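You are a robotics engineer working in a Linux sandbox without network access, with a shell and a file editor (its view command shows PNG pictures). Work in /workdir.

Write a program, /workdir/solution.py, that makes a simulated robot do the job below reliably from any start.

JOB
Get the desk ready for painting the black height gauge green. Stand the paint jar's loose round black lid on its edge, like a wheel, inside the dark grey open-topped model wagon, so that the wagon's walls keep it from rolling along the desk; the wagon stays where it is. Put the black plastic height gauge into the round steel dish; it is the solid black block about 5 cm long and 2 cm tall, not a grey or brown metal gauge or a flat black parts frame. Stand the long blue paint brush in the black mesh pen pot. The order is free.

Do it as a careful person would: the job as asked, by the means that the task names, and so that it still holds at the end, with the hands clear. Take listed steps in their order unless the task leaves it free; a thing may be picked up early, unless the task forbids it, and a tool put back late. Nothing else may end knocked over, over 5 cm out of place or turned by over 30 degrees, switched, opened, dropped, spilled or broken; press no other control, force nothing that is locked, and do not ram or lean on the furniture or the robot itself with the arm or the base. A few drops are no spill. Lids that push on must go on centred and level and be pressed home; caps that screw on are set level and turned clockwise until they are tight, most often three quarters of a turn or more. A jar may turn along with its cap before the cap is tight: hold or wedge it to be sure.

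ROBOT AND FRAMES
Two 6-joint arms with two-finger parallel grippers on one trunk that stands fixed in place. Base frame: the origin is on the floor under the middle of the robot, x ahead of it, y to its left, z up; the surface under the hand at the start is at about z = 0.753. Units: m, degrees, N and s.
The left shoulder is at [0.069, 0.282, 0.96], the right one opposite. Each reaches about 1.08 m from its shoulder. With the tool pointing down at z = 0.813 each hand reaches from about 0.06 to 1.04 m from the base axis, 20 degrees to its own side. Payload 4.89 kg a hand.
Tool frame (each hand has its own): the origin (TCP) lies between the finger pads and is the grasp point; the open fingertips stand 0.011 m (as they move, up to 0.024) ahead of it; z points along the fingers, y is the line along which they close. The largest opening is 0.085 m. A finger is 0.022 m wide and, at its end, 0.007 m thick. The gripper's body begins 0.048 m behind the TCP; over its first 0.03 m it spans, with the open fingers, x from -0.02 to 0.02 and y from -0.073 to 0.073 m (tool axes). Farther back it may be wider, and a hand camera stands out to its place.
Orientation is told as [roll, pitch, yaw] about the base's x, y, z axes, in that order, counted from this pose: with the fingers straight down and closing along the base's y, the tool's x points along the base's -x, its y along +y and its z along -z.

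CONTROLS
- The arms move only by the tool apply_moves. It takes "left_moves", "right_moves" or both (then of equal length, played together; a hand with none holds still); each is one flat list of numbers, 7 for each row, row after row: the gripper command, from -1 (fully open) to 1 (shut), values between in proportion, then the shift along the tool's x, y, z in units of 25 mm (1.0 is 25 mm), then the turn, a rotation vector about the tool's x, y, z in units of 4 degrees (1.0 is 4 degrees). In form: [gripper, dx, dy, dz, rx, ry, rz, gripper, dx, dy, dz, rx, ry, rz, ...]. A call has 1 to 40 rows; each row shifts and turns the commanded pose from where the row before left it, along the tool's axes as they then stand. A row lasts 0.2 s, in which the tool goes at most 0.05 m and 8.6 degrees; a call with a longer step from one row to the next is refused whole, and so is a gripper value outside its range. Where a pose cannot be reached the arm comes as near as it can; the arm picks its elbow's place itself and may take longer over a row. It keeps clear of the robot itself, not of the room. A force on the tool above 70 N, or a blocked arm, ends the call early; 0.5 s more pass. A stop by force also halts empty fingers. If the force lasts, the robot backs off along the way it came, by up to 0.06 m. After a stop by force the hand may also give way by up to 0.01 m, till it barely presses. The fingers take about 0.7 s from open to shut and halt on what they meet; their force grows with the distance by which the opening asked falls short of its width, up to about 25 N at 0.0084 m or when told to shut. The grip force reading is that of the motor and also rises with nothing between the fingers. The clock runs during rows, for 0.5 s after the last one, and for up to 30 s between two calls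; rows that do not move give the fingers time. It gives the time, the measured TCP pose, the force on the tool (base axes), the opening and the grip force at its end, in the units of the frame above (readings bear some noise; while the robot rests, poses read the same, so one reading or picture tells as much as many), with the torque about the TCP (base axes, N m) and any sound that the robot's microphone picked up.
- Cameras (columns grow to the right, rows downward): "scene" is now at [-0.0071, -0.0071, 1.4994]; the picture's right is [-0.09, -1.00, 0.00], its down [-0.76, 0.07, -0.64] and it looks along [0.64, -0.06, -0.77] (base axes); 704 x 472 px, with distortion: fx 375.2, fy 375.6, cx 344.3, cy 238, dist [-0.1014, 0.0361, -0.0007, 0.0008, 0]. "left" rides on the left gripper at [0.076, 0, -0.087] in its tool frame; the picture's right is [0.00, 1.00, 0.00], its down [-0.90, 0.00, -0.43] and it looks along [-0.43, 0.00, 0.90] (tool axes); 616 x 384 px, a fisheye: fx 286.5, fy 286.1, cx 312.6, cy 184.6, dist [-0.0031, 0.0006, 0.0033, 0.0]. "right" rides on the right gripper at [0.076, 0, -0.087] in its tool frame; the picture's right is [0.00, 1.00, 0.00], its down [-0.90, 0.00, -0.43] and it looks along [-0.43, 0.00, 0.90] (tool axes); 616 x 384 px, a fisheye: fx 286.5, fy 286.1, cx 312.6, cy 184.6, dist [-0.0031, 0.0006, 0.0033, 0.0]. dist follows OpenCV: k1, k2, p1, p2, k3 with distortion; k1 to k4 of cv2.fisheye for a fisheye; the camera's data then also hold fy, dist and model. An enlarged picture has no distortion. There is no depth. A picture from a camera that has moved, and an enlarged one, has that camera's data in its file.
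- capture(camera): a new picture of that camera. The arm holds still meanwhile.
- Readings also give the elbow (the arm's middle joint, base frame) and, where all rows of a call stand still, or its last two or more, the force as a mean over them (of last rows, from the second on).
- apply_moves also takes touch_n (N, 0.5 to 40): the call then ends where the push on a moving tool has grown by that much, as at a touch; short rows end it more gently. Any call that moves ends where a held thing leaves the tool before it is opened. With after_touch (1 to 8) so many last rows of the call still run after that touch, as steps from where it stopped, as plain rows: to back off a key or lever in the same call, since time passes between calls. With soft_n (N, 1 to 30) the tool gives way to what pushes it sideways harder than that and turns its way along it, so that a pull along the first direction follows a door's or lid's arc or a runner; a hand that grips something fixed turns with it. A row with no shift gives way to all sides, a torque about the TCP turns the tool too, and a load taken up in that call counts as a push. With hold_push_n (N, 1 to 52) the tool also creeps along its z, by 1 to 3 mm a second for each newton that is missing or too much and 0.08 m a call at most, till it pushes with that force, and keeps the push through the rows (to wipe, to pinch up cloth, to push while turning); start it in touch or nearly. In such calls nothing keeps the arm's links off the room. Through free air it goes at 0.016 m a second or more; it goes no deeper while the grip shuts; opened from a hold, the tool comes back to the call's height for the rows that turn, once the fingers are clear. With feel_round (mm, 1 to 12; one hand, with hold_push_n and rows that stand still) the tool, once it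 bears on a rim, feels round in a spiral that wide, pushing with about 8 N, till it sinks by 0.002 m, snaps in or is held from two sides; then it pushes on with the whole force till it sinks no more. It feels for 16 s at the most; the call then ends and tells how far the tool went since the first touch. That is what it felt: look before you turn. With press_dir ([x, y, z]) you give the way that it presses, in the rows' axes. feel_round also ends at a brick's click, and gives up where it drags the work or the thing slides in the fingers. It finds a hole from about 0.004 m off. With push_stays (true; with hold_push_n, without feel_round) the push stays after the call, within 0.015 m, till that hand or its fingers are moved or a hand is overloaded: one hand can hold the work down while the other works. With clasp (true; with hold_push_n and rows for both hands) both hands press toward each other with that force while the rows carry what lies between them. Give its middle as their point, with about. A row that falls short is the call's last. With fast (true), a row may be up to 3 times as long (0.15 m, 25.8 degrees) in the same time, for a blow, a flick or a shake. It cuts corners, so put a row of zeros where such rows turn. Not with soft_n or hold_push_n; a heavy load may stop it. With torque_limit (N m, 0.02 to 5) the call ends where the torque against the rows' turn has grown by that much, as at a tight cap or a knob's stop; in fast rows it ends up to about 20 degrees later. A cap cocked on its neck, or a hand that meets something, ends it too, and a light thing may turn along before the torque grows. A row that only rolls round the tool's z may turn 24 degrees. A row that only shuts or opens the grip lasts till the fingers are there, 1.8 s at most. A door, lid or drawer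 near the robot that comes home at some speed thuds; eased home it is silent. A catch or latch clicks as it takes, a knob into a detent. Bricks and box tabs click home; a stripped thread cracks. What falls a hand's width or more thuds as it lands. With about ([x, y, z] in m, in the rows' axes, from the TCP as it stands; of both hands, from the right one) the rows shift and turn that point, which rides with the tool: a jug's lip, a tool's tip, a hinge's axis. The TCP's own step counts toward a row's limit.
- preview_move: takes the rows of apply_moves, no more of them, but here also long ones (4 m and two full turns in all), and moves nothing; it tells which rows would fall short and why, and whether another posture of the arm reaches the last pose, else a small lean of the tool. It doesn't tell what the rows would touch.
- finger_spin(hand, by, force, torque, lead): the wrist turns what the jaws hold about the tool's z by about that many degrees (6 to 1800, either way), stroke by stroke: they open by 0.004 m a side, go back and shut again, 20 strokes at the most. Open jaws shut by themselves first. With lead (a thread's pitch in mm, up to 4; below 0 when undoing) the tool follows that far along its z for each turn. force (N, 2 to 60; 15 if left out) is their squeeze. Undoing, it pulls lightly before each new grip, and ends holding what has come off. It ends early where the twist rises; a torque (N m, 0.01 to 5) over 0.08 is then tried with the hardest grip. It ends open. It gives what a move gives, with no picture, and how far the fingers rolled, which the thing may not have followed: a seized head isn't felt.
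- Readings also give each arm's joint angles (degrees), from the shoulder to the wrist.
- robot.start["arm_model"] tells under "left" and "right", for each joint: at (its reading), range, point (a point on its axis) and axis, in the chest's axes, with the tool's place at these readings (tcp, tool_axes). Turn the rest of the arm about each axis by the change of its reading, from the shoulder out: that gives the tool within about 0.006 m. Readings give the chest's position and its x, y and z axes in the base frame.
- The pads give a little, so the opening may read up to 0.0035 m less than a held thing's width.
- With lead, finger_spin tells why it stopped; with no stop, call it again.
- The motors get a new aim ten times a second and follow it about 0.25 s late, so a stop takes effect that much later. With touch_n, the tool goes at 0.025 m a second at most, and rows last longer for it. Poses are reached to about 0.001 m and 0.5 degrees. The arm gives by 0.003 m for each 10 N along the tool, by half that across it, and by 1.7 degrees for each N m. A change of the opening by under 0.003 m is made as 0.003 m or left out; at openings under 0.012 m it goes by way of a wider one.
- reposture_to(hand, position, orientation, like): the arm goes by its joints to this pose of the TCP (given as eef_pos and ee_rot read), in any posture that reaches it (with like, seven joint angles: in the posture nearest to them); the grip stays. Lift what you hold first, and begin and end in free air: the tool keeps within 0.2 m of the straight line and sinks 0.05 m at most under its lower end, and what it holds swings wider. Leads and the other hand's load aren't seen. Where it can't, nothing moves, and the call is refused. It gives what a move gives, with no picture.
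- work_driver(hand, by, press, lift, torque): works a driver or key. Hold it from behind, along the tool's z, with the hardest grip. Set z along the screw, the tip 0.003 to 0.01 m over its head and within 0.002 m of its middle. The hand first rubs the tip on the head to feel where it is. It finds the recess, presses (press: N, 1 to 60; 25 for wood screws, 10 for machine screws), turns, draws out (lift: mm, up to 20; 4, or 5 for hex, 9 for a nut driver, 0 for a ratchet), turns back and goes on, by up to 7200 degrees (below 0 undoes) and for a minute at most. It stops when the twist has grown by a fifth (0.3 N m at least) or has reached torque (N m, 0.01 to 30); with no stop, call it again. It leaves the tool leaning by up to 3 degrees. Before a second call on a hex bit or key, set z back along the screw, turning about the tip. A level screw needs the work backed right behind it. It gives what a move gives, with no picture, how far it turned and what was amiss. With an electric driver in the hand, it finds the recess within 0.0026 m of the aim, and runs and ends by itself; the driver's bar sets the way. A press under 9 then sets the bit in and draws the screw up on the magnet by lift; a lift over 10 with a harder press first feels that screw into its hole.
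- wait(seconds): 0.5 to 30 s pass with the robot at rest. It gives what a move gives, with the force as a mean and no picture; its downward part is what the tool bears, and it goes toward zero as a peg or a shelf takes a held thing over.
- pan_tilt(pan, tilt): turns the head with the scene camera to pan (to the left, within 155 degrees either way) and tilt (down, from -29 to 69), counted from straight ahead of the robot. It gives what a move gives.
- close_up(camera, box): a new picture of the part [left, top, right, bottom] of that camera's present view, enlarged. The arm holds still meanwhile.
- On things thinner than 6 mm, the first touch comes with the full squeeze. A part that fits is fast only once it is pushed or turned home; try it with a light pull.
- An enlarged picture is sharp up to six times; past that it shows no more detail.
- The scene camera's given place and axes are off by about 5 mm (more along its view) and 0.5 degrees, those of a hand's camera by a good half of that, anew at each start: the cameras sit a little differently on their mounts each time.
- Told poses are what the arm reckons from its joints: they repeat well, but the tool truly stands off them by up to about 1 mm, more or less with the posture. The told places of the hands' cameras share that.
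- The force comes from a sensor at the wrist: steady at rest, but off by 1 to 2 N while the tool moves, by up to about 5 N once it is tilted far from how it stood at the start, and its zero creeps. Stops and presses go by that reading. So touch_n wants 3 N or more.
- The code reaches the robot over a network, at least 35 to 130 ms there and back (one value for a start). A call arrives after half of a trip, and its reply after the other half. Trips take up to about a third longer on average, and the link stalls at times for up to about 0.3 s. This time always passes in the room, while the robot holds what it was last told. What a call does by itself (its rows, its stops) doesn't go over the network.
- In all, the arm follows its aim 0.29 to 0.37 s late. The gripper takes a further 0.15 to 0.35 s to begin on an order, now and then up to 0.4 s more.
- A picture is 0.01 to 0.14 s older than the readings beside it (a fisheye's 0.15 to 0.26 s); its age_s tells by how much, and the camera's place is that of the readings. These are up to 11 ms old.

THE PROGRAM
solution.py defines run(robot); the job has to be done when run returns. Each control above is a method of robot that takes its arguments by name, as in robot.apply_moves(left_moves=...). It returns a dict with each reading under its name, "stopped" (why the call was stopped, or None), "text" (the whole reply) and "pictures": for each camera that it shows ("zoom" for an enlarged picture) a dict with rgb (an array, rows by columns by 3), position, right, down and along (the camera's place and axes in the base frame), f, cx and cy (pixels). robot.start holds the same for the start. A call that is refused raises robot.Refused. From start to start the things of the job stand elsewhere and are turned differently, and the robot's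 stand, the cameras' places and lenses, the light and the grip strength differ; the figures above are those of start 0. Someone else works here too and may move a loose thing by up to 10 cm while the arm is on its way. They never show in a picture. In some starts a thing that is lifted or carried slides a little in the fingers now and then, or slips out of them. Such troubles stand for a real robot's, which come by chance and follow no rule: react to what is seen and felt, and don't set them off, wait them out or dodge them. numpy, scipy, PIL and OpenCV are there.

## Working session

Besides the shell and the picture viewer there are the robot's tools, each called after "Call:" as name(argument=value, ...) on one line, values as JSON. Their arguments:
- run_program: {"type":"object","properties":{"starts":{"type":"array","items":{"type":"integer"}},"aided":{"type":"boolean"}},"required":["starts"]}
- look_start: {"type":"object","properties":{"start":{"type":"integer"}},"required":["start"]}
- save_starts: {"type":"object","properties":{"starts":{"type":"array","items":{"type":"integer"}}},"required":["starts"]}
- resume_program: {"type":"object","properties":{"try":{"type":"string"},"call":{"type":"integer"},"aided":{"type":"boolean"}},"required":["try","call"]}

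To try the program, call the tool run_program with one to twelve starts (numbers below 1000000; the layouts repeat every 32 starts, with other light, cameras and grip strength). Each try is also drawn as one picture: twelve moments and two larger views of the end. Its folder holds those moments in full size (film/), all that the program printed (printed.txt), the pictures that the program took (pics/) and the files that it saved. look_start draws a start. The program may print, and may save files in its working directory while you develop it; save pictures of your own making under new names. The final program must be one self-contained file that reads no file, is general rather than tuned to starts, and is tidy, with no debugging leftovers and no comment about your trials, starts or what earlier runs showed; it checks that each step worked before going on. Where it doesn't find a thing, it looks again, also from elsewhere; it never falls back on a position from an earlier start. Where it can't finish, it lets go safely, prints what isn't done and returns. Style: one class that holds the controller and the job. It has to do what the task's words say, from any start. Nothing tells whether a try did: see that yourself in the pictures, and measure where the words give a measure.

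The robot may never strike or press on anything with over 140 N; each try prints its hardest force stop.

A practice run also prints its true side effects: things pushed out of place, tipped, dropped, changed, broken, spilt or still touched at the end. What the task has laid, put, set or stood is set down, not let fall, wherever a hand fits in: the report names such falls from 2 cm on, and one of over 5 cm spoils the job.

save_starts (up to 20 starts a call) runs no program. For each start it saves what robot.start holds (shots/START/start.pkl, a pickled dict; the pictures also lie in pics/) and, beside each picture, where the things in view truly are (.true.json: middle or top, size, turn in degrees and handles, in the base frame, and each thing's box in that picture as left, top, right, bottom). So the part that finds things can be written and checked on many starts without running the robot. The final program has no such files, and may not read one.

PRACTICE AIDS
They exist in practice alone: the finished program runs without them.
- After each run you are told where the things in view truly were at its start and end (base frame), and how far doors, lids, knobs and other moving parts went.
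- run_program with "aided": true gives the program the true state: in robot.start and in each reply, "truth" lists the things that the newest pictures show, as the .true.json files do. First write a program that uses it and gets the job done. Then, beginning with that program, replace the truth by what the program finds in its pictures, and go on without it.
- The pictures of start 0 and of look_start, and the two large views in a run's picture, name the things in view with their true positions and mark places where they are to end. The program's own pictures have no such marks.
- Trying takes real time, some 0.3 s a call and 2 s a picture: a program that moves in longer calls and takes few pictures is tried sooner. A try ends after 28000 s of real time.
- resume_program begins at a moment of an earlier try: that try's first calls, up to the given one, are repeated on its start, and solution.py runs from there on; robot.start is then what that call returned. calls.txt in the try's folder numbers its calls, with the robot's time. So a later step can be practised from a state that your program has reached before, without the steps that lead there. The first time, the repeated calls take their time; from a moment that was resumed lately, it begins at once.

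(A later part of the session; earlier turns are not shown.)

View /workdir/runs/023_start20/film.png

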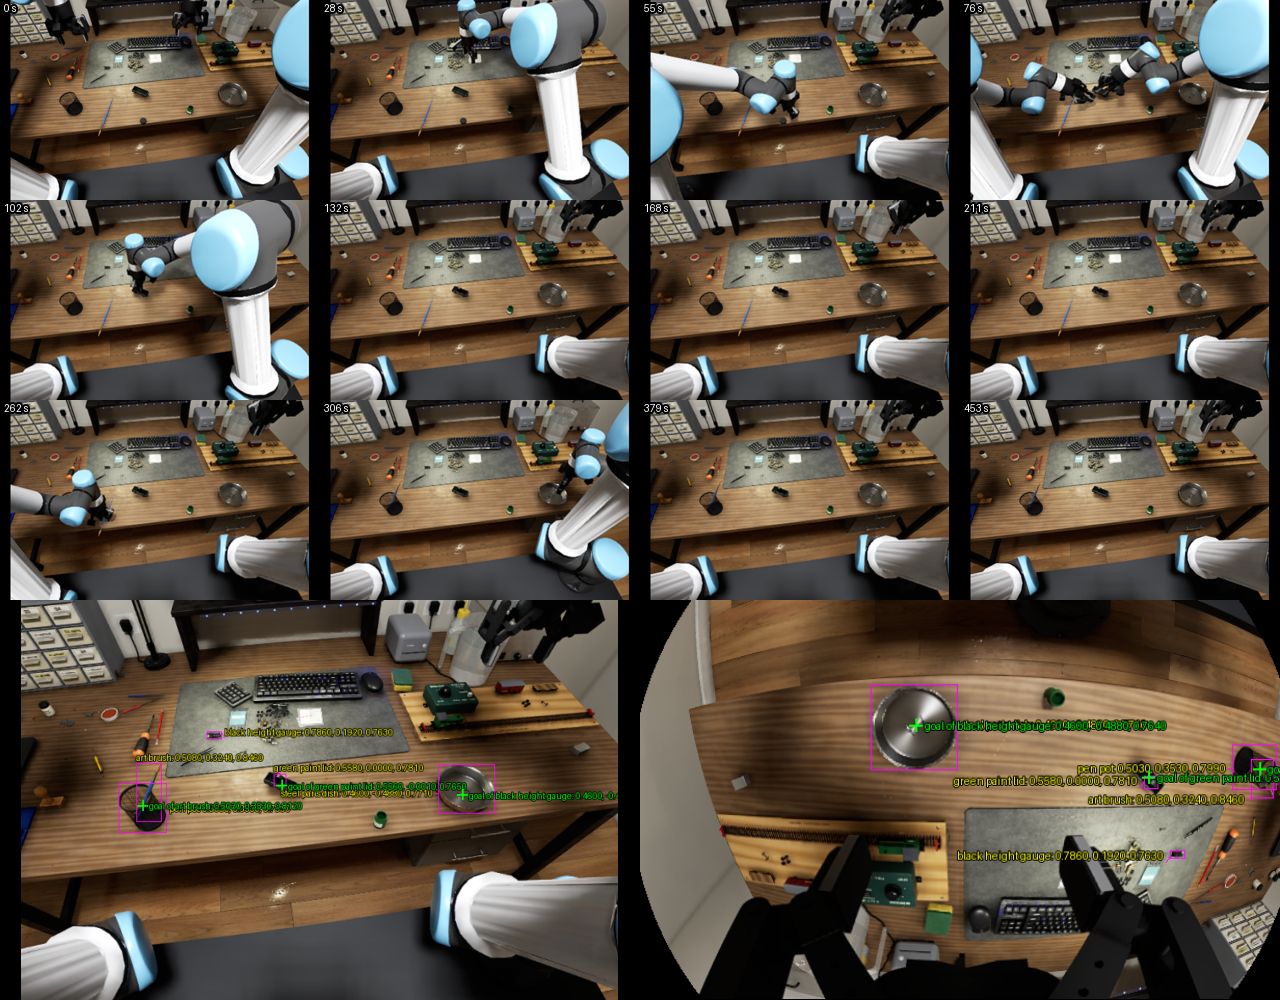

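```bash
cd /workdir; cp -r src src_023; cat src/a_head.py src/b_motion.py
```

```text
"""Gets the desk ready for painting: lid into the wagon, gauge into the dish, brush into the pot.

The head camera surveys the desk and the hand cameras measure each thing just before it is
touched. Lengths are in metres and angles in radians, in the base frame unless noted.
A pose is a pair of the TCP's place and the matrix whose columns are the tool's axes.
A thing's place is its x, y and yaw. A ball is its x, y, z and radius.
"""
import itertools
from collections import namedtuple

import cv2
import numpy as np
from scipy import ndimage, optimize
from scipy.spatial.transform import Rotation

HANDS = ("left", "right")
SIDE = {"left": 1.0, "right": -1.0}
OTHER = {"left": "right", "right": "left"}
UP = np.array([0.0, 0.0, 1.0])
FINGERS_DOWN = np.diag([-1.0, 1.0, -1.0])
WIDEST, FINGER_WIDTH = 0.085, 0.022

DESK = 0.750
MAT = DESK + 0.003
CLUTTER = DESK + 0.060
WORK_MIDDLE, WORK_REACH = np.array([0.62, 0.0, DESK]), np.array([0.33, 0.64])

LID_RADIUS, LID_THICKNESS = 0.016, 0.011
WAGON_LENGTH, WAGON_WIDTH, WAGON_FLOOR, WAGON_TOP = 0.084, 0.030, DESK + 0.015, DESK + 0.029
GAUGE_LENGTH, GAUGE_WIDTH, GAUGE_HEIGHT = 0.037, 0.014, 0.020
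DISH_RADIUS, DISH_FLOOR_RADIUS, DISH_FLOOR, DISH_TOP = 0.0745, 0.062, DESK + 0.014, DESK + 0.042
POT_RADIUS, POT_FLOOR, POT_TOP = 0.039, DESK + 0.007, DESK + 0.098
JAR_TOP = DESK + 0.040
BRUSH_LENGTH, BRUSH_HANDLE, BRUSH_RADIUS = 0.225, 0.166, 0.0045

# A thing shows its feature at height z and looks the same after a turn by its period (0: any turn).
# It stands on its floor, within its length, width and height. A match that scores under least is
# not that thing. The wheel is the lid when it stands on its edge.
Kind = namedtuple("Kind", "feature z period floor length width height least")
KINDS = {"wagon": Kind("solid", DESK + 0.020, np.pi, DESK, 0.104, 0.038, WAGON_TOP - DESK, 0.7),
         "pot": Kind("solid", POT_FLOOR, 0, DESK, 0.082, 0.082, POT_TOP - DESK, 0.55),
         "dish": Kind(None, DISH_FLOOR, 0, DESK, 0.152, 0.152, DISH_TOP - DESK, 0.7),
         "jar": Kind("green", JAR_TOP - 0.006, 0, DESK, 0.036, 0.036, JAR_TOP - DESK, 0.66),
         "lid": Kind("grey", DESK + LID_THICKNESS, 0, DESK, 0.034, 0.034, LID_THICKNESS, 0.72),
         "wheel": Kind("dark", DESK + LID_RADIUS, np.pi, DESK, 0.034, 0.014, 2 * LID_RADIUS, 0.64),
         "brush": Kind("blue", DESK + BRUSH_RADIUS, 2 * np.pi, DESK, BRUSH_LENGTH, 0.01, 0.01, 0.6),
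         "gauge": Kind("solid", MAT + 0.01, np.pi, MAT, 0.048, 0.022, GAUGE_HEIGHT, 0.65)}
LARGE, SMALL = ("wagon", "pot", "dish", "jar"), ("lid", "wheel", "gauge")
HOMES = {"lid": "wagon", "gauge": "dish", "brush": "pot"}
ATTEMPTS = 6

# The brush's slope, and the height of its handle's end and its distance from the pot's axis:
# carried level, turned up beside the pot, over the pot and standing in it.
BRUSH_STAGES = ((0.0, DESK + 0.06, 0.07), (1.2, POT_TOP + 0.02, 0.06),
                (1.33, POT_TOP + 0.022, 0.0), (1.33, POT_FLOOR, 0.0))

# The openings between which the fingers hold a thing properly, and the height of their tips on it.
# They stay above the wheel's middle, so that they can open above the wagon's walls.
Grip = namedtuple("Grip", "least most height")
GRIPS = {"lid": Grip(0.027, 0.036, 0.0007), "wheel": Grip(0.006, 0.016, LID_RADIUS + 0.002),
         "gauge": Grip(0.006, 0.026, 0.0007), "brush": Grip(0.002, 0.014, 0.0007)}

# What a hand holds, with balls that cover it in the tool's frame.
Load = namedtuple("Load", "name balls")


def ramp(values, low, high):
    """0 at low, 1 at high and level beyond them."""
    return np.clip((values - low) / (high - low), 0, 1)


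def turn(vector):
    """The rotation matrix of a rotation vector."""
    return cv2.Rodrigues(np.asarray(vector, float))[0]


def turn_between(first, second):
    """The rotation vector that takes the first axes to the second, in the first axes."""
    return Rotation.from_matrix(first.T @ second).as_rotvec()


def wrap(angle, period=2 * np.pi):
    return (angle + period / 2) % period - period / 2


def heading(yaw, slope=0.0):
    return np.array([np.cos(yaw) * np.cos(slope), np.sin(yaw) * np.cos(slope), np.sin(slope)])


def at(place, z):
    return np.array([place[0], place[1], z])


def apart(first, second):
    """The distance between two places on the desk."""
    return float(np.hypot(first[0] - second[0], first[1] - second[1]))


def shifted(pose, shift):
    return pose[0] + shift, pose[1]


def alike(first, second, distance, angle):
    """Whether two poses differ by no more than that."""
    return np.linalg.norm(first[0] - second[0]) < distance and np.linalg.norm(turn_between(first[1], second[1])) < angle


def aside(first, second):
    """About how far a hand moves sideways from one pose to the other."""
    return apart(first[0], second[0]) + 0.1 * np.linalg.norm(turn_between(first[1], second[1]))


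def tool_axes(yaw, lean=(0.0, 0.0, 0.0)):
    """The fingers down, turned by yaw and then tilted by the level rotation vector lean."""
    return turn(lean) @ turn(yaw * UP) @ FINGERS_DOWN


def yaw_and_lean(axes):
    hinge = np.cross(-UP, axes[:, 2])
    sine = np.linalg.norm(hinge)
    lean = hinge * np.arctan2(sine, -axes[2, 2]) / max(sine, 1e-9)
    upright = turn(-lean) @ axes @ FINGERS_DOWN
    return np.arctan2(upright[1, 0], upright[0, 0]), lean


def fingertip(opening):
    """How far the fingertips stand ahead of the TCP; they swing forward as they shut."""
    return 0.0572 * np.sqrt(1 - (opening / 0.1143 - 0.094) ** 2) - 0.0327


def touching(point, axes, opening):
    """The pose in which the fingertips, at that opening, just touch a level surface at a point."""
    return point - fingertip(opening) * axes[:, 2] + FINGER_WIDTH / 2 * abs(axes[2, 0]) * UP, axes


def project(view, points):
    """The pixels of points in a picture without distortion."""
    local = (np.asarray(points) - view["position"]) @ view["axes"]
    return view["f"] * local[..., :2] / np.maximum(local[..., 2:], 1e-3) + view["centre"]


def cast(view, pixels, z):
    """The points at height z that these pixels show."""
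    flat = (np.asarray(pixels, float) - view["centre"]) / view["f"]
    rays = np.concatenate([flat, np.ones_like(flat[..., :1])], -1) @ view["axes"].T
    return view["position"] + rays * (z - view["position"][2]) / rays[..., 2:]


def reframed(view, origin, axes=np.eye(3)):
    """The same view, told in the frame with that origin and those axes."""
    return {**view, "position": (view["position"] - origin) @ axes, "axes": axes.T @ view["axes"]}


def circle(centre, radius, count=48):
    angles = np.arange(count) * 2 * np.pi / count
    return np.asarray(centre) + radius * np.stack([np.cos(angles), np.sin(angles), 0 * angles], 1)


def hoop(centre, radius, thickness):
    """Balls in a level circle."""
    return np.column_stack([circle(centre, radius, 64), np.full(64, thickness)])


def lattice(centre, reach, step, z):
    """Evenly spaced points at height z, within reach of a centre along x and y."""
    spans = [middle + step * np.arange(-int(span / step), int(span / step) + 1)
             for middle, span in zip(centre, np.broadcast_to(reach, 2))]
    return np.stack(np.meshgrid(*spans, [z]), -1).reshape(-1, 3)


def beads(first, last, radius):
    """Balls in a row that cover a rod."""
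    count = 1 + int(np.ceil(np.linalg.norm(np.subtract(last, first)) / max(radius, 0.008)))
    return np.column_stack([np.linspace(first, last, count), np.full(count, radius)])


def lid_rests():
    """The ways in which the lid can rest in the wagon, on its edge and fallen over.
    Each is its middle and its axle in the wagon's frame."""
    upright = [[0, y, WAGON_FLOOR + LID_RADIUS, *heading(np.pi / 2 + yaw)]
               for y in np.linspace(-0.008, 0.008, 17) for yaw in np.linspace(-0.5, 0.5, 11)]
    fallen = [[0, 0, WAGON_TOP + LID_THICKNESS / 2, *heading(np.pi / 2, 1.55)]]
    for tilt, side, play in itertools.product((0.56, 0.8), (-1, 1), (0.0, 0.001, 0.002)):
        foot = [0, side * (WAGON_WIDTH / 2 - play - (WAGON_TOP - WAGON_FLOOR) / np.tan(tilt)), WAGON_FLOOR]
        axle = heading(side * np.pi / 2, tilt + np.pi / 2)
        fallen.append([*(foot + LID_RADIUS * heading(side * np.pi / 2, tilt) + LID_THICKNESS / 2 * axle), *axle])
    return np.array(upright), np.array(fallen)


class DeskJob:
    """The controller of the two arms and the three cameras, and the job that they do."""

    def __init__(self, robot):
        self.robot = robot
        self.state = robot.start
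        self.first_pose = {hand: self.pose(hand) for hand in HANDS}
        self.opening = {hand: WIDEST for hand in HANDS}
        self.load = {hand: None for hand in HANDS}
        self.mount_error = {camera: np.zeros(6) for camera in HANDS + ("scene",)}
        self.head_view = robot.start["pictures"]["scene"]
        self.places = {}
        self.covers = {}
        self.slopes = dict.fromkeys(KINDS, 0.0)
        self.front = WORK_MIDDLE[0] - WORK_REACH[0]
        self.misses = {name: [] for name in KINDS}
        self.tries = dict.fromkeys(HOMES, 0)
        self.stowed = set()
        self.tiles = {}

    # ---------------------------------------------------------------- the arms' geometry

    def pose(self, hand):
        angles = Rotation.from_euler("xyz", self.state[hand + "_ee_rot"], degrees=True)
        return np.array(self.state[hand + "_eef_pos"]), angles.as_matrix() @ FINGERS_DOWN

    def joints(self, hand):
        return np.radians(self.state[hand + "_joint angles"])

    def chain(self, hand, joints):
        """The tool's pose at these joint angles, and a point and the axis of each joint."""
        model = self.robot.start["arm_model"][hand]
        axes = np.array(self.robot.start["chest axes"]).T
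        shift = np.array(self.robot.start["chest position"])
        points, hinges = [], []
        for point, axis, angle in zip(model["point"], model["axis"], joints - np.radians(model["at"])):
            points.append(axes @ point + shift)
            hinges.append(axes @ axis)
            swing = turn(hinges[-1] * angle)
            axes, shift = swing @ axes, swing @ (shift - points[-1]) + points[-1]
        pose = axes @ model["tcp"] + shift, axes @ np.array(model["tool_axes"]).T
        return pose, np.array(points), np.array(hinges)

    def follow(self, hand, joints, pose):
        """The joint angles next to the given ones that reach a pose, or None."""
        limits = np.radians(self.robot.start["arm_model"][hand]["range"])
        moving = limits[:, 1] > limits[:, 0]
        solved = joints.copy()
        for _ in range(10):
            (place, axes), points, hinges = self.chain(hand, solved)
            error = np.concatenate([pose[0] - place, 0.3 * axes @ turn_between(axes, pose[1])])
            if np.linalg.norm(error) < 1e-3:
                room = np.minimum(solved - limits[:, 0], limits[:, 1] - solved)[moving]
                smooth = np.abs(solved - joints).max() < 0.6
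                return solved if smooth and room.min() > 0.05 and abs(np.sin(solved[5])) > 0.2 else None
            jacobian = np.vstack([np.cross(hinges, place - points).T, 0.3 * hinges.T])
            solved += jacobian.T @ np.linalg.solve(jacobian @ jacobian.T + 1e-5 * np.eye(6), error)
        return None

    @staticmethod
    def hand_balls(pose, opening, load=None):
        """Balls (x, y, z, radius) that cover the fingers with their load, and the rest of the hand."""
        tip, half = fingertip(opening), opening / 2
        knuckle = np.array([0, half + 0.026, tip - 0.051, 0.015])
        corner = np.array([0, 0.056 + 0.07 * opening, -0.064 - 0.28 * opening, 0.015])
        finger = np.array([[x, half + 0.0035, tip - back, 0.0045] for x in (-0.007, 0.007) for back in (0.0045, 0.018)]
                          + [[0, half + 0.011, tip - 0.03, 0.012], knuckle, (knuckle + corner) / 2, corner])
        fingers = np.vstack([finger, finger * [1, -1, 1, 1]] + ([load.balls] if load else []))
        body = np.array([[0, 0, -0.078, 0.034], [0, 0, -0.11, 0.04], [0, 0, -0.15, 0.042], [0, 0, -0.19, 0.046],
                         [0, 0, -0.245, 0.064], [0.05, 0, -0.125, 0.025], [0.08, 0, -0.102, 0.028]])
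        return [np.column_stack([pose[0] + part[:, :3] @ pose[1].T, part[:, 3]]) for part in (fingers, body)]

    def arm_balls(self, hand, joints):
        """Balls that cover the forearm and the wrist."""
        (place, axes), points, _ = self.chain(hand, joints)
        elbow, first, second, third = points[3], points[4], points[5], place - 0.242 * axes[:, 2]
        forearm = [[*(elbow + share * (first - elbow)), 0.058] for share in np.linspace(0, 0.85, 7)]
        return np.array(forearm + [[*first, 0.064], [*(first + second) / 2, 0.05], [*second, 0.064],
                                   [*(second + third) / 2, 0.05]])

    def whole_arm(self, hand, loaded=True):
        parts = self.hand_balls(self.pose(hand), self.state[hand + "_opening"], self.load[hand] if loaded else None)
        return np.vstack(parts + [self.arm_balls(hand, self.joints(hand))])

    def posts(self, ignore=()):
        """Upright cylinders (x, y, top, radius) that cover the things found so far."""
        posts = [post for name, cover in self.covers.items() if name not in ignore for post in cover]
        return np.array(posts).reshape(-1, 4)

    @staticmethod
    def gap(fingers, body, posts, others=None):
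        """The least clearance of these balls; the body also keeps above the desk's low clutter."""
        balls = np.vstack([fingers, body])
        gaps = [(body[:, 2] - body[:, 3]).min() - CLUTTER + 0.01]
        if len(posts):
            beside = np.linalg.norm(balls[:, None, :2] - posts[:, :2], axis=2) - posts[:, 3]
            above = balls[:, None, 2] - posts[:, 2]
            gaps.append((np.hypot(np.maximum(beside, 0), np.maximum(above, 0)) - balls[:, 3:]).min())
        if others is not None:
            between = np.linalg.norm(balls[:, None, :3] - others[:, :3], axis=2)
            gaps.append((between - balls[:, 3:] - others[:, 3]).min())
        return min(gaps)

    # ---------------------------------------------------------------- paths

    @staticmethod
    def path(start, goal, step, long_way=False, about=np.zeros(3)):
        """Poses, one a row, that ease from start to goal; the tool point about goes straight."""
        (yaw, lean), (last_yaw, last_lean) = yaw_and_lean(start[1]), yaw_and_lean(goal[1])
        twist = wrap(last_yaw - yaw)
        if long_way:
            twist -= np.copysign(2 * np.pi, twist)
        first, last = start[0] + start[1] @ about, goal[0] + goal[1] @ about
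        angle = np.hypot(twist, 1.15 * np.linalg.norm(last_lean - lean))
        length = np.linalg.norm(last - first) + angle * np.linalg.norm(about)
        count = int(np.ceil(max(length / step, angle / np.radians(7.0), 1e-6)))
        count += count > 1 and step > 0.004
        speeds = np.ones(count)
        if step > 0.004:
            speeds[[0, -1]] = 0.5
        poses = []
        for share in np.cumsum(speeds) / speeds.sum():
            axes = tool_axes(yaw + share * twist, lean + share * (last_lean - lean))
            poses.append((first + share * (last - first) - axes @ about, axes))
        return poses

    def trace(self, hand, joints, poses):
        """The joint angles along these poses, or None where the arm cannot follow."""
        track = []
        for pose in poses:
            joints = self.follow(hand, joints, pose)
            if joints is None:
                return None
            track.append(joints)
        return track

    def route(self, hand, waypoints, step, start=None, about=np.zeros(3)):
        """Poses and joint angles through the waypoints, turning the way that the wrist allows."""
        pose, joints = start or (self.pose(hand), self.joints(hand))
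        poses, track = [], []
        for waypoint in waypoints:
            for long_way in (False, True):
                leg = self.path(pose, waypoint, step, long_way, about)
                angles = self.trace(hand, joints, leg)
                if angles is not None:
                    break
            else:
                return None
            poses, track, pose, joints = poses + leg, track + angles, waypoint, angles[-1]
        return poses, track

    def route_gaps(self, hand, route, opening, load, ignore=()):
        """The clearance at each pose of a route, from the things and from the other arm."""
        posts, others = self.posts(ignore), self.whole_arm(OTHER[hand])
        gaps = []
        for pose, joints in zip(*route):
            fingers, body = self.hand_balls(pose, opening, load)
            gaps.append(self.gap(fingers, np.vstack([body, self.arm_balls(hand, joints)]), posts, others))
        return np.array(gaps)

    def clear_route(self, hand, goal, ignore=(), about=np.zeros(3)):
        """The lowest route to a pose that keeps clear of everything, or None.
        Only straight above its two ends may it be as tight as they are."""
        place, axes = start = self.pose(hand)
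        opening, load = self.opening[hand], self.load[hand]
        here = self.route_gaps(hand, ([start], [self.joints(hand)]), opening, load, ignore)[0]
        first, last = (place + axes @ about)[2], (goal[0] + goal[1] @ about)[2]
        options = [[goal]] + [[shifted(start, (z - first) * UP), shifted(goal, (z - last) * UP), goal]
                              for z in max(first, last) + np.array([0.0, 0.015, 0.03, 0.06, 0.1, 0.15, 0.22])]
        for waypoints in options:
            route = self.route(hand, waypoints, 0.025 if load else 0.045, about=about)
            if route is None:
                continue
            gaps = self.route_gaps(hand, route, opening, load, ignore)
            needed = [min(0.015, here - 0.002 + 0.3 * aside(pose, start), gaps[-1] - 0.002 + 0.3 * aside(pose, goal))
                      for pose in route[0]]
            if gaps[-1] > 0.003 and (gaps > needed).all() and self.reaches(hand, route[0]):
                return route
        return None

    def reaches(self, hand, poses):
        """Whether the robot itself says that the arm can follow these poses."""
        poses = poses[::-1][::int(np.ceil(len(poses) / 40))][::-1]
        return f"{hand} hand would fall short" not in self.robot.preview_move(**self.moves(hand, poses))

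    # ---------------------------------------------------------------- moving

    def moves(self, hand, poses):
        """The robot's argument that takes a hand through these poses, one row each."""
        command = float(np.clip(1 - 2 * self.opening[hand] / WIDEST, -1, 1))
        rows, (place, axes) = [], self.pose(hand)
        for next_place, next_axes in poses:
            shift = axes.T @ (next_place - place) / 0.025
            rows += [command, *shift.tolist(), *(np.degrees(turn_between(axes, next_axes)) / 4).tolist()]
            place, axes = next_place, next_axes
        return {hand + "_moves": rows}

    def play(self, hand, poses, **options):
        """Runs the poses and returns why the robot stopped early, or None."""
        self.tiles.clear()
        for first in range(0, max(len(poses) - 1, 1), 39):
            self.state = self.robot.apply_moves(**self.moves(hand, poses[first:first + 40]), **options)
            if self.state["stopped"]:
                return self.state["stopped"]
        return None

    def drive(self, hand, poses, **options):
        """Runs the poses to their end, lets the arm settle and checks that it arrived."""
        stopped = self.play(hand, poses + poses[-1:] * 2, **options)
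        if stopped:
            raise RuntimeError(f"the {hand} hand stopped: {stopped}")
        if not alike(self.pose(hand), poses[-1], 0.006, 0.05):
            raise RuntimeError(f"the {hand} hand fell short of its pose")

    def move(self, hand, goal, step=0.012, **options):
        self.drive(hand, self.path(self.pose(hand), goal, step), **options)

    def travel(self, hand, *goals, ignore=(), about=np.zeros(3)):
        """Goes by a clear route to the first of these poses that has one."""
        for goal in goals:
            route = self.clear_route(hand, goal, ignore, about)
            if route is not None:
                self.drive(hand, route[0])
                return goal
        raise RuntimeError(f"the {hand} hand has no clear way")

    def feel(self, hand, goal, slack, step=0.001):
        """Goes slowly toward a pose until it touches something, and tells how far short it stopped.
        A touch more than slack short of the pose counts only if it comes twice at the same place."""
        short = np.inf
        while True:
            stopped = self.play(hand, self.path(self.pose(hand), goal, step), touch_n=3.0)
            before, short = short, np.linalg.norm(self.pose(hand)[0] - goal[0])
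            if not stopped or short < slack or before - short < 0.002:
                return short

    def grip(self, hand, opening):
        """Drives the fingers to an opening and returns the one that they reached."""
        if opening != self.opening[hand]:
            self.opening[hand] = opening
            self.play(hand, [self.pose(hand)])
        return self.state[hand + "_opening"]

    def park(self, hand):
        """Raises a hand out of the head camera's view and out of the other hand's way."""
        goal = np.array([0.42, 0.40 * SIDE[hand], 1.2]), FINGERS_DOWN
        if np.linalg.norm(self.pose(hand)[0] - goal[0]) < 0.02:
            return
        route = self.clear_route(hand, goal)
        if route:
            self.drive(hand, route[0])
        else:
            place, axes = self.pose(hand)
            self.play(hand, self.path((place, axes), (at(place, goal[0][2]), axes), 0.02), touch_n=10.0)
            if self.pose(hand)[0][2] < DESK + 0.3:
                raise RuntimeError(f"the {hand} hand cannot be raised")
            self.state = self.robot.reposture_to(hand=hand, position=goal[0].tolist(), orientation=[0, 0, 0],
                                                 like=list(self.robot.start[hand + "_joint angles"]))

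    # ---------------------------------------------------------------- cameras

    def placed(self, picture, error):
        """A picture's camera, moved by the error of its mount (a shift and a turn in its own axes)."""
        axes = np.column_stack([picture["right"], picture["down"], picture["along"]])
        return {"position": picture["position"] + axes @ error[:3], "axes": axes @ turn(error[3:]),
                "f": picture["f"], "centre": np.array([picture["cx"], picture["cy"]]), "rgb": picture["rgb"]}

    def live_pixels(self, camera, points):
        """Where points lie in a camera's present, distorted view, and the size of that view."""
        lens = self.robot.start["pictures"][camera]
        if camera in HANDS:
            (place, axes), (first_place, first_axes) = self.pose(camera), self.first_pose[camera]
            points = first_place + (points - place) @ axes @ first_axes.T
        view = self.placed(lens if camera in HANDS else self.head_view, np.zeros(6))
        local = (points - view["position"]) @ view["axes"]
        off_axis = np.maximum(np.linalg.norm(local[:, :2], axis=1, keepdims=True), 1e-9)
        angle = np.minimum(np.arctan2(off_axis, local[:, 2:]), 1.0)
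        radius = angle if lens.get("model") == "fisheye" else np.tan(angle)
        radius = radius * (1 + lens["dist"][0] * radius ** 2 + lens["dist"][1] * radius ** 4)
        return lens["f"] * radius * local[:, :2] / off_axis + [lens["cx"], lens["cy"]], lens["rgb"].shape[1::-1]

    def picture(self, camera, points):
        """An enlarged picture, as the robot gives it, of the part of the view that holds these points."""
        pixels, size = self.live_pixels(camera, np.asarray(points))
        low = np.clip(pixels.min(0), 0, np.array(size) - 40)
        high = np.clip(pixels.max(0), low + 40, size)
        box = [int(value) for value in (*low, *high)]
        return self.robot.close_up(camera=camera, box=box)["pictures"]["zoom"]

    def view(self, camera, points):
        """An enlarged view of these points, with its maps of features."""
        view = self.placed(self.picture(camera, points), self.mount_error[camera])
        arms = np.vstack([self.whole_arm(hand, loaded=False) for hand in HANDS])
        return self.masked({**view, "maps": self.features(view, np.mean(points, 0))}, arms)

    def aim_head(self, point):
        """Turns the head to a point unless that is near the middle of its view already."""
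        ray = point - self.head_view["position"]
        if ray @ self.head_view["along"] < np.cos(0.12) * np.linalg.norm(ray):
            pan, tilt = np.degrees([np.arctan2(ray[1], ray[0]), np.arctan2(-ray[2], np.hypot(*ray[:2]))])
            self.robot.pan_tilt(pan=float(pan), tilt=float(min(tilt, 68)))
            self.state = self.robot.wait(seconds=0.5)
            self.head_view = self.robot.capture(camera="scene")["pictures"]["scene"]
```

```bash
cd /workdir; cat src/d_find.py
```

```text
    # ---------------------------------------------------------------- finding things

    @staticmethod
    def masked(view, balls):
        """A view whose maps are blank where these balls are in the way."""
        offsets, radii = balls[:, :3] - view["position"], balls[:, 3] + 0.002
        height, width = view["rgb"].shape[:2]
        pixels = np.stack(np.meshgrid(np.arange(2, width, 4), np.arange(2, height, 4)), -1)
        rays = np.dstack([(pixels - view["centre"]) / view["f"], np.ones(pixels.shape[:2])]) @ view["axes"].T
        rays /= np.linalg.norm(rays, axis=2, keepdims=True)
        tangent = (offsets ** 2).sum(1) - radii ** 2
        outside = tangent > 0.02 ** 2
        covered = (rays @ offsets[outside].T > np.sqrt(tangent[outside])).any(2).astype(np.uint8)
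        covered = cv2.resize(cv2.dilate(covered, np.ones((3, 3))), (width, height), interpolation=cv2.INTER_NEAREST)
        covered[[0, -1]] = covered[:, [0, -1]] = 1
        return {**view, "maps": {name: np.where(covered, np.nan, values) for name, values in view["maps"].items()}}

    @staticmethod
    def features(view, spot):
        """Maps of how black, grey, dark, solid, blue, green, warm and light each pixel is, for things near a spot."""
        pixel = (spot - view["position"]) @ view["axes"][:, 2] / view["f"]

        def disc(diameter):
            return cv2.getStructuringElement(cv2.MORPH_ELLIPSE, (2 * int(diameter / pixel / 2) + 1,) * 2)

        rgb = cv2.GaussianBlur(view["rgb"].astype(np.float32), (0, 0), max(0.0003 / pixel, 0.6))
        red, green, blue = rgb.transpose(2, 0, 1)
        light = np.log(rgb.mean(2) + 15)
        coarse = cv2.resize(red, None, fx=pixel / 0.004, fy=pixel / 0.004, interpolation=cv2.INTER_AREA)
        coarse = ndimage.median_filter(coarse, 5)
        ground = np.minimum(ndimage.grey_closing(coarse, 27), ndimage.percentile_filter(coarse, 75, 35, mode="mirror"))
        shade = red / (cv2.resize(ground, red.shape[::-1]) + 1)
        warm = (red - blue) / (red + blue + 10)
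        greenness = ramp((green - np.maximum(red, blue)) / (green + 15), 0.12, 0.27)
        neutral = ramp(warm, 0.3, 0.18) * (1 - greenness)
        black = ramp(shade, 0.75, 0.48) * neutral
        sharp = ramp(cv2.morphologyEx(light, cv2.MORPH_BLACKHAT, disc(0.005)), 0.2, 0.45)
        solid = cv2.morphologyEx(np.maximum(ramp(shade, 0.6, 0.38), sharp) * neutral, cv2.MORPH_CLOSE, disc(0.009))
        slim = ramp(cv2.morphologyEx(-warm, cv2.MORPH_TOPHAT, disc(0.016)), 0.08, 0.25) * ramp(warm, 0.03, -0.12)
        patch = ndimage.grey_closing(cv2.medianBlur(warm, 5), int(0.045 / pixel)) - warm
        grey = np.maximum(black, ramp(patch, 0.08, 0.17) * neutral * ramp(shade, 1.25, 1.0))
        return {"black": black, "grey": grey, "dark": np.maximum(grey, ramp(shade, 0.55, 0.4)), "solid": solid,
                "blue": slim * (1 - greenness), "green": greenness, "warm": warm, "light": light}

    @staticmethod
    def sample(view, feature, points):
        """A feature at points in space; not a number where they are out of sight."""
        values = view["maps"][feature]
        pixels = (project(view, points) + 0.5).astype(np.int32)
        return values[np.clip(pixels[..., 1], 0, len(values) - 1), np.clip(pixels[..., 0], 0, values.shape[1] - 1)]

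    @staticmethod
    def average(values):
        """The mean over the last axis, marked down where less than two thirds are in sight."""
        return np.nansum(values, -1) / np.maximum(np.isfinite(values).sum(-1), values.shape[-1] * 2 / 3)

    @staticmethod
    def spread(places, points, shifted=True):
        """Points given in a thing's own axes, for each of its places (x, y, yaw)."""
        x, y, yaw = places.T[:, :, None].astype(np.float32) * np.array([shifted, shifted, 1])[:, None, None]
        along, across, up = np.asarray(points, np.float32).T
        return np.stack([x + np.cos(yaw) * along - np.sin(yaw) * across,
                         y + np.sin(yaw) * along + np.cos(yaw) * across, up + 0 * x], -1)

    @staticmethod
    def outline(length, width=None):
        """Points round a rectangle, or round a circle of that diameter, and their outward normals."""
        if width is None:
            normals = circle(np.zeros(3), 1.0, 32)
            return normals * length / 2, normals
        sides = [[(t * length, s * width / 2, 0), (0, s, 0)] for s in (-1, 1) for t in np.linspace(-0.43, 0.43, 10)]
        ends = [[(s * length / 2, t * width, 0), (s, 0, 0)] for s in (-1, 1) for t in np.linspace(-0.33, 0.33, 5)]
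        return np.array(sides + ends).transpose(1, 0, 2)

    def block_score(self, view, feature, places, outline, foot, top, blur):
        """How well an upright block with that outline is filled with a feature and stands free of it."""
        edge, normals = self.spread(places, outline[0]), self.spread(places, outline[1], False)
        edge[..., 2] = np.where(((view["position"] - edge) * normals).sum(-1) > 0, foot, top)
        core = self.sample(view, feature, self.spread(places, outline[0][::2] * 0.45 + (foot + top) / 2 * UP))
        inside, outside, farther = (self.sample(view, feature, edge + normals * d) for d in (-blur, blur, 0.008))
        return self.average(0.6 * (inside - outside) - 0.8 * farther) + 0.4 * self.average(core)

    def contrast(self, view, points, others):
        """How much these points differ from the others in light and colour."""
        light, warm = (np.abs(self.sample(view, feature, points) - self.sample(view, feature, others))
                       for feature in ("light", "warm"))
        return np.minimum(light / 0.4 + warm / 0.2, 1)

    def lid_score(self, view, places, blur):
        top = DESK + LID_THICKNESS
        return self.block_score(view, "grey", places, self.outline(2 * LID_RADIUS), top, top, blur)

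    def rims(self, view, middles, axles, blur):
        """How well the upper part of a lid that does not lie flat shows two rims with a smooth band between them."""
        level = np.cross(axles, UP)
        level /= np.linalg.norm(level, axis=1, keepdims=True)
        spokes = circle(np.zeros(3), 1.0, 28)[:, :2] @ np.stack([level, np.cross(axles, level)], 1)
        middles, axles = middles[:, None], axles[:, None]
        sight = view["position"] - middles
        across = np.cross(np.cross(spokes, axles), sight)
        across /= np.linalg.norm(across, axis=-1, keepdims=True)
        step, facing = min(blur, 0.0025) * across, (spokes * sight).sum(-1) > 0
        weights = {side: facing | (side * (axles * sight).sum(-1) > 0) for side in (-1, 1)}
        weights[0] = -1.6 * facing * (abs((across * axles).sum(-1)) > 0.5)
        edges = count = 0
        for side, weight in weights.items():
            arc = LID_RADIUS * spokes + side * LID_THICKNESS / 2 * axles
            weight = weight * (arc[..., 2] > -0.003)
            edges += np.nansum(weight * self.contrast(view, middles + arc + step, middles + arc - step), -1)
            count += (weight > 0).sum(-1)
        return edges / np.maximum(count, 1)

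    def wall_gaps(self, view, middles, axles):
        """How well a lid accounts for the gaps in the bright tops of the wagon's sides, all in the wagon's frame."""
        tops = lattice((0, 0), (WAGON_LENGTH / 2 - 0.002, 0), 0.002, WAGON_TOP)
        tops = np.vstack([tops + [0, side * (WAGON_WIDTH - 0.001) / 2, 0] for side in (-1, 1)])
        lights = [self.sample(view, "light", tops - np.sign(tops) * [0, 0.001 * inward, 0]) for inward in range(-1, 4)]
        gaps = np.nan_to_num(1 - 2 * ramp(np.subtract(lights[:3], lights[2:]).max(0), 0.15, 0.55))
        rays = view["position"] - tops
        rays /= np.linalg.norm(rays, axis=1, keepdims=True)
        hidden = False
        for length in np.arange(0.002, 0.035, 0.003):
            offsets = tops + length * rays - middles[:, None]
            depth = (offsets * axles[:, None]).sum(-1)
            hidden |= (abs(depth) < LID_THICKNESS / 2) & ((offsets ** 2).sum(-1) - depth ** 2 < LID_RADIUS ** 2)
        return hidden @ gaps * 0.002 / (2 * LID_RADIUS)

    def wheel_score(self, view, places, blur):
        outline = self.outline(2 * LID_RADIUS - 0.004, LID_THICKNESS)
        block = self.block_score(view, "dark", places, outline, DESK + 0.006, DESK + 0.026, max(blur, 0.003))
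        middles, axles = self.spread(places, [(DESK + LID_RADIUS) * UP]), self.spread(places, [[0, 1, 0]], False)
        return 0.5 * block + 0.6 * self.rims(view, middles[:, 0], axles[:, 0], blur)

    def gauge_score(self, view, places, blur):
        """The gauge is black, unlike the metal ones. It is a block by itself, unlike the heaps of parts
        and unlike the grip of a tool, which goes on in a gaudy colour."""
        outline = self.outline(GAUGE_LENGTH, GAUGE_WIDTH)
        block = self.block_score(view, "solid", places, outline, MAT + 0.002, MAT + 0.017, max(blur, 0.003))
        black = self.sample(view, "black", self.spread(places, lattice((0, 0), (0.015, 0.006), 0.003, MAT + 0.01)))
        ring = self.spread(places, circle((MAT + 0.006) * UP, 0.042, 40) * [1, 0.8, 1])
        around = 0.8 * self.sample(view, "solid", ring) + 2 * ramp(self.sample(view, "warm", ring), 0.52, 0.62)
        return 0.7 * block + 0.3 * self.average(black) - self.average(around)

    def jar_score(self, view, places, blur):
        """The jar is green down to its label, or down to the desk where the label faces away."""
        return np.max([self.block_score(view, "green", places, self.outline(width), foot, JAR_TOP, max(blur, 0.003))
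                       for width, foot in ((0.024, JAR_TOP - 0.015), (0.028, DESK + 0.004))], 0)

    def wagon_score(self, view, places, blur):
        body = self.outline(WAGON_LENGTH + 0.002, WAGON_WIDTH + 0.002)
        score = self.block_score(view, "solid", places, body, DESK + 0.008, WAGON_TOP, max(blur, 0.004))
        edge, normals = self.outline(WAGON_LENGTH - 0.002, WAGON_WIDTH - 0.002)
        walls, inside = (self.sample(view, "light", self.spread(places, edge + normals * d + WAGON_TOP * UP))
                         for d in (0.0007, -max(blur, 0.0007)))
        return 0.6 * score + 0.4 * self.average(np.clip((walls - inside) / 0.6, -1, 1))

    def ring(self, view, feature, places, radius, z):
        return self.sample(view, feature, self.spread(places, circle(z * UP, radius, 40)))

    def pot_score(self, view, places, blur):
        rim, outside, inside = (self.ring(view, "black", places, POT_RADIUS + d * (0.003 + blur), POT_TOP)
                                for d in (0, 1, -1))
        floor, beside = (self.ring(view, "black", places, share * POT_RADIUS, POT_FLOOR) for share in (0.6, 1.3))
        return 0.7 * self.average(rim - (outside + inside) / 2) + 0.5 * self.average(floor - beside)

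    def dish_score(self, view, places, blur):
        def line(radius, z):
            lights = [self.ring(view, "light", places, radius + d * max(blur, 0.001), z) for d in (-1, 0, 1)]
            return self.average(np.minimum(np.ptp(lights, axis=0) / 0.25, 1))

        outside, inside = (self.ring(view, "warm", places, DISH_RADIUS + d * (blur + 0.001), DISH_TOP) for d in (1, -1))
        steel = self.average(np.clip((outside - inside) / 0.08, -1, 1))
        lines = line(DISH_RADIUS, DISH_TOP) + line(DISH_FLOOR_RADIUS, DISH_FLOOR) - line(0.045, DISH_FLOOR)
        return 0.6 * steel + 0.3 * lines

    def brush_score(self, view, places, blur):
        """The handle is a blue line of a known length that thickens toward the ferrule."""
        def points(along, across):
            line = np.outer(along - BRUSH_LENGTH / 2, heading(0.0, self.slopes["brush"]))
            return self.spread(places, np.vstack([line + [0, side, DESK + BRUSH_RADIUS] for side in across]))

        def blue(along, across):
            return self.average(self.sample(view, "blue", points(along, across)))

        def rod(along):
            return self.average(self.contrast(view, points(along, (0, 0)), points(along, (-0.008, 0.008))))

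        handle = np.linspace(0.005, BRUSH_HANDLE - 0.005, 16)
        near, across = (-0.001, 0, 0.001), np.linspace(-0.006, 0.006, 13)
        line = blue(handle, [0]) - blue(handle, (-0.009, 0.009))
        thin, thick = blue(handle[:4], across), blue(handle[-5:-1], across)
        taper = np.clip(4 * (thick - thin) / (thick + thin + 0.05), -1, 1)
        ends = sum(blue(end - way * blur * np.array([1, 3]), near) - blue(end + way * blur * np.array([1, 3]), near)
                   for end, way in ((0, -1), (BRUSH_HANDLE, 1)))
        beyond = np.linspace(0.006, 0.024, 3)
        return 0.5 * line + 0.2 * taper + 0.11 * ends + 0.1 * (rod(BRUSH_HANDLE + beyond) - rod(-beyond))

    def handle_score(self, view, ends, ways):
        """How well the brush's blue handle runs from these ends in space along these ways, and no farther."""
        def blue(lengths):
            return self.average(self.sample(view, "blue", ends[..., None, :] + ways[..., None, :] * lengths[:, None]))

        near = np.array([0.001, 0.003, 0.005])
        return (0.7 * blue(np.linspace(0.004, BRUSH_HANDLE - 0.004, 24)) + 0.3 * (blue(near) - blue(-near))
                - 0.15 * blue(BRUSH_HANDLE + 0.002 + near))

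    def search(self, view, name, centre, reach):
        """The best places (score, x, y, yaw) of a thing within reach of a centre, the best first."""
        feature, z, period, _, length = KINDS[name][:5]
        score, step = getattr(self, name + "_score"), 0.004
        grid = lattice(centre, reach, step, z)
        grid = grid[self.sample(view, feature, grid) > 0.4 if feature else ~(self.sample(view, "warm", grid) > 0.25)]
        yaws = np.arange(0, period, 2.5 * step / length) if period else np.zeros(1)
        places = np.column_stack([np.repeat(grid[:, :2], len(yaws), 0), np.tile(yaws, len(grid))])
        scores = np.concatenate([[]] + [score(view, places[i:i + 5000], step) for i in range(0, len(places), 5000)])
        offsets = np.array(list(itertools.product(range(-2, 3), range(-2, 3), range(-2, 3) if period else [0])))
        found = []
        while len(found) < 6 and len(scores):
            place = places[scores.argmax()]
            rest = np.linalg.norm(places[:, :2] - place[:2], axis=1) > 0.015
            places, scores = places[rest], scores[rest]
            for fine in (0.002, 0.002, 0.001, 0.001, 0.0004):
                trials = place + offsets * fine * [1, 1, 1.5 / length]
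                values = score(view, trials, 1.6 * fine)
                place = trials[values >= values.max() - 0.005].mean(0)
            found.append((float(score(view, place[None], 0.002)[0]), *place))
        return sorted(found, reverse=True)
```

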